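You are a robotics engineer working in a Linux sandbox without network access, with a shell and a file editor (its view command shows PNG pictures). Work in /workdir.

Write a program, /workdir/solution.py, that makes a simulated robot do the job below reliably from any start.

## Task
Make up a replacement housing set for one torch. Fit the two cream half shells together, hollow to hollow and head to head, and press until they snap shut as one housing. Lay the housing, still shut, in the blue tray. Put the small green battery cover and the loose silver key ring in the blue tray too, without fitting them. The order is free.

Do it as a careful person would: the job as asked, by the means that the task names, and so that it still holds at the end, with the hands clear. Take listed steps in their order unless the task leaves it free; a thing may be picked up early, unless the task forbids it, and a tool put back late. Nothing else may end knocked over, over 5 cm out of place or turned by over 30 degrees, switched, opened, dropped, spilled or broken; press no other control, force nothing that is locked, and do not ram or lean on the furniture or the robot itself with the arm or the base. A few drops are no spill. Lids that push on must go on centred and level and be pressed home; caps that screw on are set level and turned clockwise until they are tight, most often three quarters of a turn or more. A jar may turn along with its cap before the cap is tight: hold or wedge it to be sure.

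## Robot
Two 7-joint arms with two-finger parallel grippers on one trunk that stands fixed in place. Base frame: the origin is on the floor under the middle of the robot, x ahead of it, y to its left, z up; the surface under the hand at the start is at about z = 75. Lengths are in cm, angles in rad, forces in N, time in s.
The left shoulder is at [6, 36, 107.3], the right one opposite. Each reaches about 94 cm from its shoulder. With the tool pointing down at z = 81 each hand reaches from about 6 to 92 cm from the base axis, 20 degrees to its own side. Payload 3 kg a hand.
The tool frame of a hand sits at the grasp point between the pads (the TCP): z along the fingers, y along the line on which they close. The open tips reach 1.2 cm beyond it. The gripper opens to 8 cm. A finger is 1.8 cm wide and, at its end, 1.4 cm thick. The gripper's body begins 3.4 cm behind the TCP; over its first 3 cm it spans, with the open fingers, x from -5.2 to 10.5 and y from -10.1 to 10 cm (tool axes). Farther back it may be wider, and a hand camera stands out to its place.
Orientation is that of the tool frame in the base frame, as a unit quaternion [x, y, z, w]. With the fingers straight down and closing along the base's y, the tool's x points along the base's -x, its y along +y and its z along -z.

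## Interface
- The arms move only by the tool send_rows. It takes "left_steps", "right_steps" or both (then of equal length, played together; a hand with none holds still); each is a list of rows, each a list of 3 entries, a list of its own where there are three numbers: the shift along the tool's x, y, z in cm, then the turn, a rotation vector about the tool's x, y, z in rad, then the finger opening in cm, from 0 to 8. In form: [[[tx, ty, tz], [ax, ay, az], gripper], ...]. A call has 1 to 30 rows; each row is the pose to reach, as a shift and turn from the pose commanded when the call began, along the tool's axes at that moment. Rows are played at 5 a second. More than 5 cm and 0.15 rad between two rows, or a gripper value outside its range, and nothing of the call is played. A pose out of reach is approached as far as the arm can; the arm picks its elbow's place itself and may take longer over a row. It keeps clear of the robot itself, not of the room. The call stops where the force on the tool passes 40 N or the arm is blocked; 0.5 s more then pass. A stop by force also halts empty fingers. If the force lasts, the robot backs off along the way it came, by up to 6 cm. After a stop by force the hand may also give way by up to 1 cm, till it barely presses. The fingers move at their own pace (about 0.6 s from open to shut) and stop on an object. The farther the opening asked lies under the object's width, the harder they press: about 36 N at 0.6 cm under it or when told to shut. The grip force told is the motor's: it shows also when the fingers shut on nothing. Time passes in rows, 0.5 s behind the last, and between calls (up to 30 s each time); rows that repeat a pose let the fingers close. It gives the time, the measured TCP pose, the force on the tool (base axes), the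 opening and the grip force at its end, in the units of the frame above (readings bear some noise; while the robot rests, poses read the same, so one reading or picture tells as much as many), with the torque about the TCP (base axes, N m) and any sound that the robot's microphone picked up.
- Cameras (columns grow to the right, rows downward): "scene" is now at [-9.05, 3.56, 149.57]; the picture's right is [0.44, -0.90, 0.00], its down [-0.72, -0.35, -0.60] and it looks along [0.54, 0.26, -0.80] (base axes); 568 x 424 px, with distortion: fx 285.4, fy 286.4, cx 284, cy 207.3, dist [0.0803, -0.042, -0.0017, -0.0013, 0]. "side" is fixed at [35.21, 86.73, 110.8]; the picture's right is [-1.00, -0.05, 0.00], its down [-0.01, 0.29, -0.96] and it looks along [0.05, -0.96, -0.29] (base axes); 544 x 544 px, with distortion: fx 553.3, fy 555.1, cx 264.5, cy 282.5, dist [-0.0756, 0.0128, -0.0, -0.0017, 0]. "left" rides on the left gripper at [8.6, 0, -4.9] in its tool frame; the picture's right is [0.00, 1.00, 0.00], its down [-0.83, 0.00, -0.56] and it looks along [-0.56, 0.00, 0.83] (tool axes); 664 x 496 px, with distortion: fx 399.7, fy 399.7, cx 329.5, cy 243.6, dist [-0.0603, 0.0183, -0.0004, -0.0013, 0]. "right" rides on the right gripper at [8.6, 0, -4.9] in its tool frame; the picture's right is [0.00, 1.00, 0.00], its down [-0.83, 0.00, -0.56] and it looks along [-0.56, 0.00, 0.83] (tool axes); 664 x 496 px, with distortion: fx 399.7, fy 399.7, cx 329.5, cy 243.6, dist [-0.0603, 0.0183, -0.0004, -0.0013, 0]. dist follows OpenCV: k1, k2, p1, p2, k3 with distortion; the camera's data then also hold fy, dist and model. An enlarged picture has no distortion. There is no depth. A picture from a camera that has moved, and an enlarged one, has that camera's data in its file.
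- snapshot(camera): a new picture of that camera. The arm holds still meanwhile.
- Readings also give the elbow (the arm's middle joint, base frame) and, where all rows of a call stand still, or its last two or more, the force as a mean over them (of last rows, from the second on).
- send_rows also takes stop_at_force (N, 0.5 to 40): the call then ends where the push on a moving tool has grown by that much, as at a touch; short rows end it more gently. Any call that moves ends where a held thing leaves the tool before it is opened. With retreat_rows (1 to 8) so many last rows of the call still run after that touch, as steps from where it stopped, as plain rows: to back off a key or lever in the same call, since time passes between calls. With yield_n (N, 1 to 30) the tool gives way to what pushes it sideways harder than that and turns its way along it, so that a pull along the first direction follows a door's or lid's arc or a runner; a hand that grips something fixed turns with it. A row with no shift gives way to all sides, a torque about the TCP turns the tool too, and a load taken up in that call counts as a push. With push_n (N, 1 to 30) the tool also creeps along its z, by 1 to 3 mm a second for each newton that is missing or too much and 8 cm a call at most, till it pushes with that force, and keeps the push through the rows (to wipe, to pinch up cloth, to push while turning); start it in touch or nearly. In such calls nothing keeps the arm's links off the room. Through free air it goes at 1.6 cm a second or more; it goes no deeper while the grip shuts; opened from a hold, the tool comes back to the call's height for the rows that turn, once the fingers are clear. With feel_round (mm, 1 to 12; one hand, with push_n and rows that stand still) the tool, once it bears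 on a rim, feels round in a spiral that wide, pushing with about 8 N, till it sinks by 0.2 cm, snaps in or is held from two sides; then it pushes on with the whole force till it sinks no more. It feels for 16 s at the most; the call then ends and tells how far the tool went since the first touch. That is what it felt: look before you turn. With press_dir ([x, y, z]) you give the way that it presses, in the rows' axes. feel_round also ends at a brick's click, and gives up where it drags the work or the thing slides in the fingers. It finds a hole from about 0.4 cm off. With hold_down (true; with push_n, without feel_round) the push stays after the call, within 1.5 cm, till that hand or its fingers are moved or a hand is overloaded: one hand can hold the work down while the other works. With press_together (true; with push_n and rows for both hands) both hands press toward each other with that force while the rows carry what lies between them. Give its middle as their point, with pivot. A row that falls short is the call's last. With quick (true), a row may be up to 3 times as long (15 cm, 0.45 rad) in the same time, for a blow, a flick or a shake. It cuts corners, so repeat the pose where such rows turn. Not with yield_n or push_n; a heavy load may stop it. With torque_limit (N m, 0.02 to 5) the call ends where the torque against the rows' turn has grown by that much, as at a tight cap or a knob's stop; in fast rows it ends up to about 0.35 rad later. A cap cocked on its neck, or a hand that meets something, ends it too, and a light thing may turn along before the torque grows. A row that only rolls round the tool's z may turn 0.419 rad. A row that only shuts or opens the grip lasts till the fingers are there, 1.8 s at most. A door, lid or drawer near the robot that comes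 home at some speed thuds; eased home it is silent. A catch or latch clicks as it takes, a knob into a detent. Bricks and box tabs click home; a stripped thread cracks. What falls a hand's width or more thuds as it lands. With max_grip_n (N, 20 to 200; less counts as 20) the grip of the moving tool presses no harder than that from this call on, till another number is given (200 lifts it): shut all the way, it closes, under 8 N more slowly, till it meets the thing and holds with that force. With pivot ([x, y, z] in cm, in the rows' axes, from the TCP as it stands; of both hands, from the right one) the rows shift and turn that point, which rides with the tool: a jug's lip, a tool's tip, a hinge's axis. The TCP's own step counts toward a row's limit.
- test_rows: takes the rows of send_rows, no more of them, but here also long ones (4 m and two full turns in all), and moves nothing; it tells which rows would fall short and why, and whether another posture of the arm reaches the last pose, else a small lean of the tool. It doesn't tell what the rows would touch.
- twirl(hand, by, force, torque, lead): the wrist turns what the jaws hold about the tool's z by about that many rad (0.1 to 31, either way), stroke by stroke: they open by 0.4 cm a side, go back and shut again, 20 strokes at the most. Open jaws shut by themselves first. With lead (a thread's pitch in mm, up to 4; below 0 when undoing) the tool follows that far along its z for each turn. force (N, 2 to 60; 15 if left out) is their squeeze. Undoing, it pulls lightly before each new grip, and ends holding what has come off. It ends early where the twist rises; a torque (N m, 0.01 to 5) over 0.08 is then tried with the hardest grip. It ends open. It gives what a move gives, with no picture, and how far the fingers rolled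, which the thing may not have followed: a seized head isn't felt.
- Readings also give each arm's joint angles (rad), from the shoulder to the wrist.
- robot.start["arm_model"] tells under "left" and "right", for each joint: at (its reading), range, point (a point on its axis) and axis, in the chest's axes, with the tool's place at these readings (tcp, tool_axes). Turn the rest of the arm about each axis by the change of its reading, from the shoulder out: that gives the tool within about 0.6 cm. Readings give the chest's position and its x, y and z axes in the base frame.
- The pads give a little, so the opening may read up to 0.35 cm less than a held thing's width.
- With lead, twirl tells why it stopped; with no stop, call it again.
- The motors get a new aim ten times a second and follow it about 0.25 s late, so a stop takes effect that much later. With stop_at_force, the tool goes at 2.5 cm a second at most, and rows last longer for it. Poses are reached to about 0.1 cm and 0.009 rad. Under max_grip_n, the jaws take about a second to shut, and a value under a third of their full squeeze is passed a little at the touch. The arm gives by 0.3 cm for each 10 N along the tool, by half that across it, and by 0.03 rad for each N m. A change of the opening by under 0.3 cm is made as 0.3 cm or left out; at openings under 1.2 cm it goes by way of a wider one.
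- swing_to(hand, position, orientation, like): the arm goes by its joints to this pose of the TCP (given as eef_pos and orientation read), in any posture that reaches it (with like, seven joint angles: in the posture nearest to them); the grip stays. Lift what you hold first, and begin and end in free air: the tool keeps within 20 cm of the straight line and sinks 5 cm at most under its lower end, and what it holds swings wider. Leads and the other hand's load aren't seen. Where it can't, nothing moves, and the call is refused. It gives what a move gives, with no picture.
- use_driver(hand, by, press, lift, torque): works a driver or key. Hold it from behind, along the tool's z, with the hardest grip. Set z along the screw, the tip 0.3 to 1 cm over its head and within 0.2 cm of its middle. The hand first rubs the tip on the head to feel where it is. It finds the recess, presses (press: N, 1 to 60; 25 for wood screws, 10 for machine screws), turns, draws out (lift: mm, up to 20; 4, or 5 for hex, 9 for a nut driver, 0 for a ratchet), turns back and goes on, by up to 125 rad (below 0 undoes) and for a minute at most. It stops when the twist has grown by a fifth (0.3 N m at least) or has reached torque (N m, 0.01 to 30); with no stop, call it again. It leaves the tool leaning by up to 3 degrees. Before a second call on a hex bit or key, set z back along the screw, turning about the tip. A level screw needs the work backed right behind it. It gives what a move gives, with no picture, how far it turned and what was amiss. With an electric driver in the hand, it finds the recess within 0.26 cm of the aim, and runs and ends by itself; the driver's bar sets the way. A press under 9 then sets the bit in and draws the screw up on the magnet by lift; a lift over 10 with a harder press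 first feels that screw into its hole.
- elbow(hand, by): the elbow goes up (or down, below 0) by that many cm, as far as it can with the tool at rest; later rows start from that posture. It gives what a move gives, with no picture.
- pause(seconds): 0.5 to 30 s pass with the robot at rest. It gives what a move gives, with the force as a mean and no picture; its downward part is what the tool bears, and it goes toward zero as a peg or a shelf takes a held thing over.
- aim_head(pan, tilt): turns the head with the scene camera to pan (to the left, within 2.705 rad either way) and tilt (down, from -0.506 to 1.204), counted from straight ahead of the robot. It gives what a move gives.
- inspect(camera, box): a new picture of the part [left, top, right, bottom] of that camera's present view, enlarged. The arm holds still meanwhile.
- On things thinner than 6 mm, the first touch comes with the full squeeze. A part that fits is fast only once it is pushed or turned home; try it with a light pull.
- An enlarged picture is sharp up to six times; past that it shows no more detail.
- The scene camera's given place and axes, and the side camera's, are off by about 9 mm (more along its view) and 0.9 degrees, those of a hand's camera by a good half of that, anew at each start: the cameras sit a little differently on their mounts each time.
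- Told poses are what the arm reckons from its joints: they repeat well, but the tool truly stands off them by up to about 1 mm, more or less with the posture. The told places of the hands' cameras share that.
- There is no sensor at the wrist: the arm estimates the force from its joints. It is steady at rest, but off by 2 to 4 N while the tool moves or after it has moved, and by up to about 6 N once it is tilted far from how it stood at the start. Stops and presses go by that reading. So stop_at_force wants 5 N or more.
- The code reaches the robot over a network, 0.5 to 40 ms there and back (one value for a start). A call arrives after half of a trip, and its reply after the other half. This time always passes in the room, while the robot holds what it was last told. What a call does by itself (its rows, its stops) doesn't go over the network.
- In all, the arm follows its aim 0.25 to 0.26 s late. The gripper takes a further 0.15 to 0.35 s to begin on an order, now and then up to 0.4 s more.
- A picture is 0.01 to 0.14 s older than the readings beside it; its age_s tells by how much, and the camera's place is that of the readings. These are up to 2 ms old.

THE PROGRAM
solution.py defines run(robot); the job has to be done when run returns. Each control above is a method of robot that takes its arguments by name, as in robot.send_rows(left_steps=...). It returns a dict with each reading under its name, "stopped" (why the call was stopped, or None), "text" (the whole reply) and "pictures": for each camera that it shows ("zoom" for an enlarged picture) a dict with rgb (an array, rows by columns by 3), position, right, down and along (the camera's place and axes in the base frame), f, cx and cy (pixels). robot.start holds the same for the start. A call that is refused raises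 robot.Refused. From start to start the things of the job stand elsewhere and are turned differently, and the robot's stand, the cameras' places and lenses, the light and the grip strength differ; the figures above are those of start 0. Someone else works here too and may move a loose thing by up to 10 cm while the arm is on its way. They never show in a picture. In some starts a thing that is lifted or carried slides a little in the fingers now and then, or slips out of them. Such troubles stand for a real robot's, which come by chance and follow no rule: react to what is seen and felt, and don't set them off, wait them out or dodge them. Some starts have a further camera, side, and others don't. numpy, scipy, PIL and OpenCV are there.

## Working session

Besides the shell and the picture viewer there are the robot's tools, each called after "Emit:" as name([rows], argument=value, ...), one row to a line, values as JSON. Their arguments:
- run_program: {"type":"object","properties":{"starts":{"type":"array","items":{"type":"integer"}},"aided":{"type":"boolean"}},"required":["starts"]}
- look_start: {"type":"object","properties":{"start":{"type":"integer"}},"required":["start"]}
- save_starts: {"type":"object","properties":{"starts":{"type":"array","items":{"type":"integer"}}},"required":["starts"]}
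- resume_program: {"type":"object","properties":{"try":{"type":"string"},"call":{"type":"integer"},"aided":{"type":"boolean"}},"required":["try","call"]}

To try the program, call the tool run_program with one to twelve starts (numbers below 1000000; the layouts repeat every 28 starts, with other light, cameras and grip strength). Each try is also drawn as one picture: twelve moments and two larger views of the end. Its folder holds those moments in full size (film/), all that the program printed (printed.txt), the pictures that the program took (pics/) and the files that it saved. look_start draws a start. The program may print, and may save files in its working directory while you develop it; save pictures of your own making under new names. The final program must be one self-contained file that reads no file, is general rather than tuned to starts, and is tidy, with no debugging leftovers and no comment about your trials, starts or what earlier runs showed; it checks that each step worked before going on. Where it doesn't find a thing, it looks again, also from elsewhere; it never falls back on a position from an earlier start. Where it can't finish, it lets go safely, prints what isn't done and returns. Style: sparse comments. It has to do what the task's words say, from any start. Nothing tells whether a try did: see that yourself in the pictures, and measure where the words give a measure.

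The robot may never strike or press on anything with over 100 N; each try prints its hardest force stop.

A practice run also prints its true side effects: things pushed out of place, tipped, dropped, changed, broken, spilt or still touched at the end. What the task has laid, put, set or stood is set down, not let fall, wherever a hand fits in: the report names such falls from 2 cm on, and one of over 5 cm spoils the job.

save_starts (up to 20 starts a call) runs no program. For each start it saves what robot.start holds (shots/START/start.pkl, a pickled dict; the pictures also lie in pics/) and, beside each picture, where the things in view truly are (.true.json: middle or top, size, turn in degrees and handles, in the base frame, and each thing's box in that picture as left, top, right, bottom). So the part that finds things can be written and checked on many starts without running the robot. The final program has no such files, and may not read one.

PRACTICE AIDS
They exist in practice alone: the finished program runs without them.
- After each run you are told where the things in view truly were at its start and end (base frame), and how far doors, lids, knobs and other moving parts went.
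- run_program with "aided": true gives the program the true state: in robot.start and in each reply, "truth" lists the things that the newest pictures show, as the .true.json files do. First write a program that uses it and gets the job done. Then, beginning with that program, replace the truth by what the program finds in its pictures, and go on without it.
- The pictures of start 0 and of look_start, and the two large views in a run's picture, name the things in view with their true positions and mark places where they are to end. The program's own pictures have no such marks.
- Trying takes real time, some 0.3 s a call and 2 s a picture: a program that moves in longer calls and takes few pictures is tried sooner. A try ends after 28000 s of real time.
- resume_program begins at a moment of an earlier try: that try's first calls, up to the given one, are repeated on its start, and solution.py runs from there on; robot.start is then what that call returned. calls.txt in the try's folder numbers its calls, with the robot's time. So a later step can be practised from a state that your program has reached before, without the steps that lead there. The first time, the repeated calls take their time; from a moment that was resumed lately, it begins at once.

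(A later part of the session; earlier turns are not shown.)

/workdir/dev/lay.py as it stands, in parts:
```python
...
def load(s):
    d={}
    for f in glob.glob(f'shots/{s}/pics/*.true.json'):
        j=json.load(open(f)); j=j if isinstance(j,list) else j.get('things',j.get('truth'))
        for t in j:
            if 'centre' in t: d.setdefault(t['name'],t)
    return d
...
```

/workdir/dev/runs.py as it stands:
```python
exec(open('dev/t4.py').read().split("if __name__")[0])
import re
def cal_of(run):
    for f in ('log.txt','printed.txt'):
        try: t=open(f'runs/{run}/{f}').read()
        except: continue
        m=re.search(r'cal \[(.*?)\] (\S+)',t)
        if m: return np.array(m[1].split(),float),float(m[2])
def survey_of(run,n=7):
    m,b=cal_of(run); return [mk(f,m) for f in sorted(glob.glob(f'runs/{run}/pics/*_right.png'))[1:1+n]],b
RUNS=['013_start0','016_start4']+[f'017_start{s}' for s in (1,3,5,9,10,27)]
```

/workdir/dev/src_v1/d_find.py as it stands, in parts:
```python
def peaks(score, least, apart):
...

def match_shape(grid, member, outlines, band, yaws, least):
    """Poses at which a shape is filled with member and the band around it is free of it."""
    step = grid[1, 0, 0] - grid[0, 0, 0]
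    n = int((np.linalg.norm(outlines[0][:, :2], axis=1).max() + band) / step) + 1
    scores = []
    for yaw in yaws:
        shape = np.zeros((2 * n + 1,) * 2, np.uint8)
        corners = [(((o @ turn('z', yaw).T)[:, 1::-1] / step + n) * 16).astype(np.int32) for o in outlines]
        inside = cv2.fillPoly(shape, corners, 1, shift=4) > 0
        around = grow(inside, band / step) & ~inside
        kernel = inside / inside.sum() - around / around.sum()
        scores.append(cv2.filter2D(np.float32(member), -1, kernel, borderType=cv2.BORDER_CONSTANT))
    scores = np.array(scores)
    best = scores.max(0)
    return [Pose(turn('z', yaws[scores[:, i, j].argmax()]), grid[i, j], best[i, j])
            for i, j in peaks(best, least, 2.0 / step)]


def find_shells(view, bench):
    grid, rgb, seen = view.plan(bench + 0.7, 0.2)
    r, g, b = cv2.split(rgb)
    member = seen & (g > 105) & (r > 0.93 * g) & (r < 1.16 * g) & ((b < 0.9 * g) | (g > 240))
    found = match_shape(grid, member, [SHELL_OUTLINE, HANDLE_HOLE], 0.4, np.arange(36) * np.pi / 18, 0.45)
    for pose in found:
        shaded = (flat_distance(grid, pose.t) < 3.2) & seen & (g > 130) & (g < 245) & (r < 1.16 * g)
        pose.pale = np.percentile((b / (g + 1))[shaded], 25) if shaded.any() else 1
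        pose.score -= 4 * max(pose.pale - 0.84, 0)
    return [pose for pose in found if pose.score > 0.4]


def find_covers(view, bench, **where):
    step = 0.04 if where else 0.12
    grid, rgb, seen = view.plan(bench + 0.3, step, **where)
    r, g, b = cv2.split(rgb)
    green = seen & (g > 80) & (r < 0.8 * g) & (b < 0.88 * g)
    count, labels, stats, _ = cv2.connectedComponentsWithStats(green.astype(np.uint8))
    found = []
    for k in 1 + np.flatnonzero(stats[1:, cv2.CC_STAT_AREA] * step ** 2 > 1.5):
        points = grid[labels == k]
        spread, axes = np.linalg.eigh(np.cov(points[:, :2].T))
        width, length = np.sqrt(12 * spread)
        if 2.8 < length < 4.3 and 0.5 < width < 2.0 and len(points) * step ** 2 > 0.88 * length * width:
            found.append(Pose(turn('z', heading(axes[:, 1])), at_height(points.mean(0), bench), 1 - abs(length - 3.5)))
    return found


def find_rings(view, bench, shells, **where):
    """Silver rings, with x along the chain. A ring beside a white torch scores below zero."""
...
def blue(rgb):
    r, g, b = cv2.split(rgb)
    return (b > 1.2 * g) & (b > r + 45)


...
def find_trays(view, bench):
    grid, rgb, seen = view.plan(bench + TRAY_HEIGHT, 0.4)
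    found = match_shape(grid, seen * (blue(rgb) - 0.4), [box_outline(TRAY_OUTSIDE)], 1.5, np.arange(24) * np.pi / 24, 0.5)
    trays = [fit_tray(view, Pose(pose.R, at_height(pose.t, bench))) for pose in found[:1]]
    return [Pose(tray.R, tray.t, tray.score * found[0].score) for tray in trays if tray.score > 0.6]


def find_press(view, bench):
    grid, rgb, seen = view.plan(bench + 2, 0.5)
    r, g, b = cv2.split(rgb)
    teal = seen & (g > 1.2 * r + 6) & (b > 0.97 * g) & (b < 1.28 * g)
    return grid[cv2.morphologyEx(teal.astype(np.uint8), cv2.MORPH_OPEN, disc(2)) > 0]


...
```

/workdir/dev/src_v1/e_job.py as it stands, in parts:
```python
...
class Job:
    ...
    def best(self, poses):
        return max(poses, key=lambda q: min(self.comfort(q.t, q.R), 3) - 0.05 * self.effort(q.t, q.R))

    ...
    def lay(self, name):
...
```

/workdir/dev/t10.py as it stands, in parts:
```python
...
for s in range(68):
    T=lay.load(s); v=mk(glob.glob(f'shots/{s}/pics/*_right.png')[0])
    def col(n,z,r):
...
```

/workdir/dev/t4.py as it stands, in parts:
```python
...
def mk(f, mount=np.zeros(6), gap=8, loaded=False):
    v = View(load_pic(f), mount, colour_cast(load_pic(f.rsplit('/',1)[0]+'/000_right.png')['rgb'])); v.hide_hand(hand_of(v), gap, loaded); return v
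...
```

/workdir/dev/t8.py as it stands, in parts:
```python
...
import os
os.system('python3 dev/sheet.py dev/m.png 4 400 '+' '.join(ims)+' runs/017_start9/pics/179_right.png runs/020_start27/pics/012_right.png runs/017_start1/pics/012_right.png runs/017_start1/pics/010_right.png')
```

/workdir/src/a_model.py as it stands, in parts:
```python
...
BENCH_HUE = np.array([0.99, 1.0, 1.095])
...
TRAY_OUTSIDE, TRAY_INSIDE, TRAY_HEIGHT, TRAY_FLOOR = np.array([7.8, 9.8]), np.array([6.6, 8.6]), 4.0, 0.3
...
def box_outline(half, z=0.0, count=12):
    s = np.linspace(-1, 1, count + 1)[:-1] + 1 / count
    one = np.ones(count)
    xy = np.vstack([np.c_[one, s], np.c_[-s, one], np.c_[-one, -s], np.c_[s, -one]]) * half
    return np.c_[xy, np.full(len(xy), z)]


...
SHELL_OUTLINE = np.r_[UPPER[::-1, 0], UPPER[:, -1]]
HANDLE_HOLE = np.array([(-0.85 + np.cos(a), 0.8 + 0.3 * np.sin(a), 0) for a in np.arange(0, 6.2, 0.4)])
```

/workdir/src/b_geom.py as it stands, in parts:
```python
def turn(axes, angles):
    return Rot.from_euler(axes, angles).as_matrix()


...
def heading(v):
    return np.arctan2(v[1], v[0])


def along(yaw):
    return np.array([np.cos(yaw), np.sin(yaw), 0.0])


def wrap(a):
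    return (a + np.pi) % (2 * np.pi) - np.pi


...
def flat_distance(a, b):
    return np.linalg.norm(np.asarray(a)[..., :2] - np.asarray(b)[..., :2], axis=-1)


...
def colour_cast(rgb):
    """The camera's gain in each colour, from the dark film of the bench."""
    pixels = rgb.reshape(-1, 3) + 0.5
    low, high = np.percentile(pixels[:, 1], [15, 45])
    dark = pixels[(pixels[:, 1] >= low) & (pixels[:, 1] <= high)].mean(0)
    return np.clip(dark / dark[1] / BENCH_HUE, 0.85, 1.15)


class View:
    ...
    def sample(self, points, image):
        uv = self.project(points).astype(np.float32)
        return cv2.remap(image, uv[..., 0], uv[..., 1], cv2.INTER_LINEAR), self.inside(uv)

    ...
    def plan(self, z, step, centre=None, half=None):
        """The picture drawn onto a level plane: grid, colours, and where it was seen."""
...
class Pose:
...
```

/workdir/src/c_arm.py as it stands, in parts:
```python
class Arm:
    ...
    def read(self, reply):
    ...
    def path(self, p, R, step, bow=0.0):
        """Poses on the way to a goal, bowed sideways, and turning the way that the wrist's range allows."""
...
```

```bash
cd /workdir; python3 - <<'EOF'
def sub(f, a, b, n=1):
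    s=open(f).read(); assert a in s, (f,a); open(f,'w').write(s.replace(a,b,n))
A,B,C,D='src/a_model.py','src/b_geom.py','src/c_arm.py','src/d_find.py'
sub(B,"""(pixels[:, 1] <= high)].mean(0)
    return np.clip(dark / dark[1] / BENCH_HUE, 0.85, 1.15)""","""(pixels[:, 1] <= high)]
    return np.clip(np.median(dark / dark[:, 1:2], axis=0) / BENCH_HUE, 0.88, 1.12)""")
sub(D,"green = seen & (g > 80) & (r < 0.8 * g) & (b < 0.88 * g)","green = seen & (g > 80) & np.where(g > 245, r < 0.9 * g, (r < 0.8 * g) & (b < 0.88 * g))")
sub(D,"""    found = match_shape(grid, member, [SHELL_OUTLINE, HANDLE_HOLE], 0.4, np.arange(36) * np.pi / 18, 0.45)
""","""    turns = [turn('ZX', [yaw, roll]) for yaw in np.arange(36) * np.pi / 18 for roll in (0, np.pi)]
    found = match_shape(grid, member, [SHELL_OUTLINE, HANDLE_HOLE], 0.4, turns, 0.45)
""")
sub(D,"def match_shape(grid, member, outlines, band, yaws, least):","def match_shape(grid, member, outlines, band, turns, least):")
sub(D,"for yaw in yaws:\n        shape","for R in turns:\n        shape")
sub(D,"(o @ turn('z', yaw).T)","(o @ R.T)")
sub(D,"""    return [Pose(turn('z', yaws[scores[:, i, j].argmax()]), grid[i, j], best[i, j])
            for i, j in peaks(best, least, 2.0 / step)]""","""    return [Pose(turns[scores[:, i, j].argmax()], grid[i, j], best[i, j]) for i, j in peaks(best, least, 2.0 / step)]""")
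sub(D,"""    found = match_shape(grid, seen * (blue(rgb) - 0.4), [box_outline(TRAY_OUTSIDE)], 1.5, np.arange(24) * np.pi / 24, 0.5)
""","""    turns = turn('z', np.arange(24)[:, None] * np.pi / 24)
    found = match_shape(grid, seen * (blue(rgb) - 0.4), [box_outline(TRAY_OUTSIDE)], 1.5, turns, 0.5)
""")
sub(D,"teal = seen & (g > 1.2 * r + 6) & (b > 0.97 * g) & (b < 1.28 * g)","teal = seen & (g > 1.2 * r + 6) & (b > 0.97 * g) & (b < 1.28 * g) & (g < 150)")
EOF
cat > dev/t11.py <<'EOF'
exec(open('dev/runs.py').read()); sys.path.insert(0,'dev'); import lay
from multiprocessing import Pool
cv2.setNumThreads(1)
def check(v,T,b,tag):
    out=[]
    shells=find_shells(v,b)
    known=[Pose(np.eye(3),T[n]['centre']) for n in ('lower shell','mating upper half') if n in T]
    for kind,names,found in (('S',['lower shell','mating upper half'],shells),('C',['battery cover'],find_covers(v,b)),('R',['key ring'],find_rings(v,b,known)),('T',['blue parts tray'],find_trays(v,b))):
        for n in names:
            if n not in T: continue
            c=np.array(T[n]['centre']); rad={'S':3.3,'C':1.9,'R':1.4,'T':9}[kind]
            ring=c+rad*np.array([along(a) for a in np.arange(12)*np.pi/6]); k,ins=v.sample(ring[None],v.clear)
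            vis=(k>0).all() and ins.all() and flat_distance(c,v.c)<1.3*(v.c[2]-b)
            hit=[p for p in found if flat_distance(p.t,c)<2.6]
            if hit:
                p=hit[0]; out.append((kind,'hit',tag,round(float(p.score),2),round(float(flat_distance(p.t,c)),1),p.R[2,2]<0 or (kind=='S' and abs(wrap(heading(p.R[:,0])-np.radians(T[n]['yaw'])))>0.4),n))
            elif vis: out.append((kind,'miss',tag,n))
        for p in found:
            if p.score>0 and all(flat_distance(p.t,T[n]['centre'])>=2.6 for n in names if n in T): out.append((kind,'false',tag,round(float(p.score),2),p.t[:2].round().tolist()))
    return out
def one(job):
    if isinstance(job,int):
        return check(mk(glob.glob(f'shots/{job}/pics/*_right.png')[0]),lay.load(job),75,job)
    s=int(job.split('start')[1]); T=lay.load(s%28); views,b=survey_of(job,int(sys.argv[1]))
    for s2 in (s%28+28,s%28+56):
        if s2<68: T={**lay.load(s2),**T}
    return sum((check(v,T,b,f'{job}:{k}') for k,v in enumerate(views)),[])
if __name__=='__main__':
    jobs=(list(range(68))+RUNS) if len(sys.argv)<3 else [os.path.basename(r) for g in sys.argv[2:] for r in sorted(glob.glob('runs/'+g))]
    with Pool(4) as P: res=sum(P.map(one,jobs),[])
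    for kind in 'SCRT':
        h=[r for r in res if r[0]==kind and r[1]=='hit']
        print(kind,len(h),'score pct',np.percentile([r[3] for r in h],[0,5,50]),'dist',np.percentile([r[4] for r in h],[50,95,100]),'wrongpose',[(r[2],r[3]) for r in h if r[5]], 'neg',[r[2] for r in h if r[3]<0])
        print('  miss',[r[2:] if kind=='S' else r[2] for r in res if r[0]==kind and r[1]=='miss'])
        print('  false',[r[2:] for r in res if r[0]==kind and r[1]=='false'])
EOF
sed -i 's/^import re$/import re, os/' dev/runs.py; nproc; time python3 dev/t11.py 7
```

```text
2
S 104 score pct [0.4 0.5 0.8] dist [0.4 1.1 2.2] wrongpose [(25, 0.77), (53, 0.41), (61, 0.48), ('013_start0:1', 0.56), ('016_start4:5', 0.63), ('016_start4:6', 0.66), ('017_start1:3', 0.51), ('017_start3:5', 0.79), ('017_start5:1', 0.46), ('017_start5:6', 0.61), ('017_start9:6', 0.5), ('017_start10:3', 0.73)] neg []
  miss [(26, 'mating upper half'), (34, 'mating upper half'), (35, 'mating upper half'), (36, 'mating upper half'), (39, 'mating upper half'), (67, 'mating upper half'), ('013_start0:3', 'mating upper half'), ('016_start4:0', 'mating upper half'), ('017_start5:2', 'mating upper half'), ('017_start5:3', 'mating upper half'), ('017_start5:4', 'mating upper half'), ('017_start9:2', 'mating upper half'), ('017_start9:3', 'mating upper half'), ('017_start9:4', 'mating upper half'), ('017_start10:2', 'mating upper half'), ('017_start10:4', 'mating upper half')]
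  false [(1, 0.73, [58.0, 1.0]), (21, 0.48, [53.0, -11.0]), (25, 0.48, [53.0, -6.0]), (27, 0.43, [73.0, -40.0]), (61, 0.42, [73.0, -46.0]), (61, 0.42, [76.0, -53.0]), (64, 0.78, [54.0, -9.0]), (64, 0.4, [74.0, -50.0]), (66, 0.5, [106.0, -33.0]), ('017_start27:1', 0.46, [73.0, -40.0])]
C 89 score pct [0.8 0.8 0.9] dist [0.4 1.2 2. ] wrongpose [] neg []
  miss []
  false [(3, 0.63, [108.0, -31.0]), (7, 0.77, [108.0, -36.0]), (8, 0.87, [101.0, -36.0]), (37, 0.96, [101.0, -31.0]), (52, 0.82, [101.0, -31.0]), (54, 0.74, [101.0, -31.0]), (63, 0.93, [105.0, -35.0]), (67, 0.65, [107.0, -36.0])]
R 90 score pct [-1.   0.9  1. ] dist [0.3 1.1 1.5] wrongpose [] neg [1]
  miss []
  false []
T 11 score pct [0.5 0.6 0.8] dist [0.1 0.7 0.7] wrongpose [] neg []
  miss []
  false []
real	1m11.673s
user	1m47.736s
sys	0m6.221s
```

```bash
cd /workdir; cat > dev/t12.py <<'EOF'
exec(open('dev/runs.py').read()); sys.path.insert(0,'dev'); import lay
def truthU(s):
    for s2 in (s%28,s%28+28,s%28+56):
        if s2<68 and 'mating upper half' in lay.load(s2): return np.array(lay.load(s2)['mating upper half']['centre'])
cases=[]
for s in (26,34,35,36,39,67,64,25): cases.append((s,mk(glob.glob(f'shots/{s}/pics/*_right.png')[0]),truthU(s)))
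for r,ks in (('017_start5',(2,3)),('017_start9',(2,4)),('017_start10',(2,)),('016_start4',(5,))):
    vs,b=survey_of(r)
    for k in ks: cases.append((f'{r[4:]}:{k}',vs[k],truthU(int(r.split("start")[1]))))
tiles=[]
for tag,v,c in cases:
    grid,rgb,seen=v.plan(75.7,0.1,centre=c,half=5.5)
    r,g,b=cv2.split(rgb)
    member=eval(sys.argv[1])
    a=cv2.resize(np.uint8(rgb[...,::-1]),(200,200)); m=cv2.resize(np.uint8(np.clip(member*1.0,0,1)*255),(200,200))
    cv2.putText(a,str(tag),(2,12),0,0.45,(0,255,255),1)
    tiles.append(np.vstack([a,np.dstack([m]*3)]))
cv2.imwrite('dev/m.png',np.vstack([np.hstack(tiles[:7]),np.hstack(tiles[7:14])]))
EOF
python3 dev/t12.py "seen & (g > 105) & (r > 0.93 * g) & (r < 1.16 * g) & ((b < 0.9 * g) | (g > 240))"
```

```text
(no output)
```

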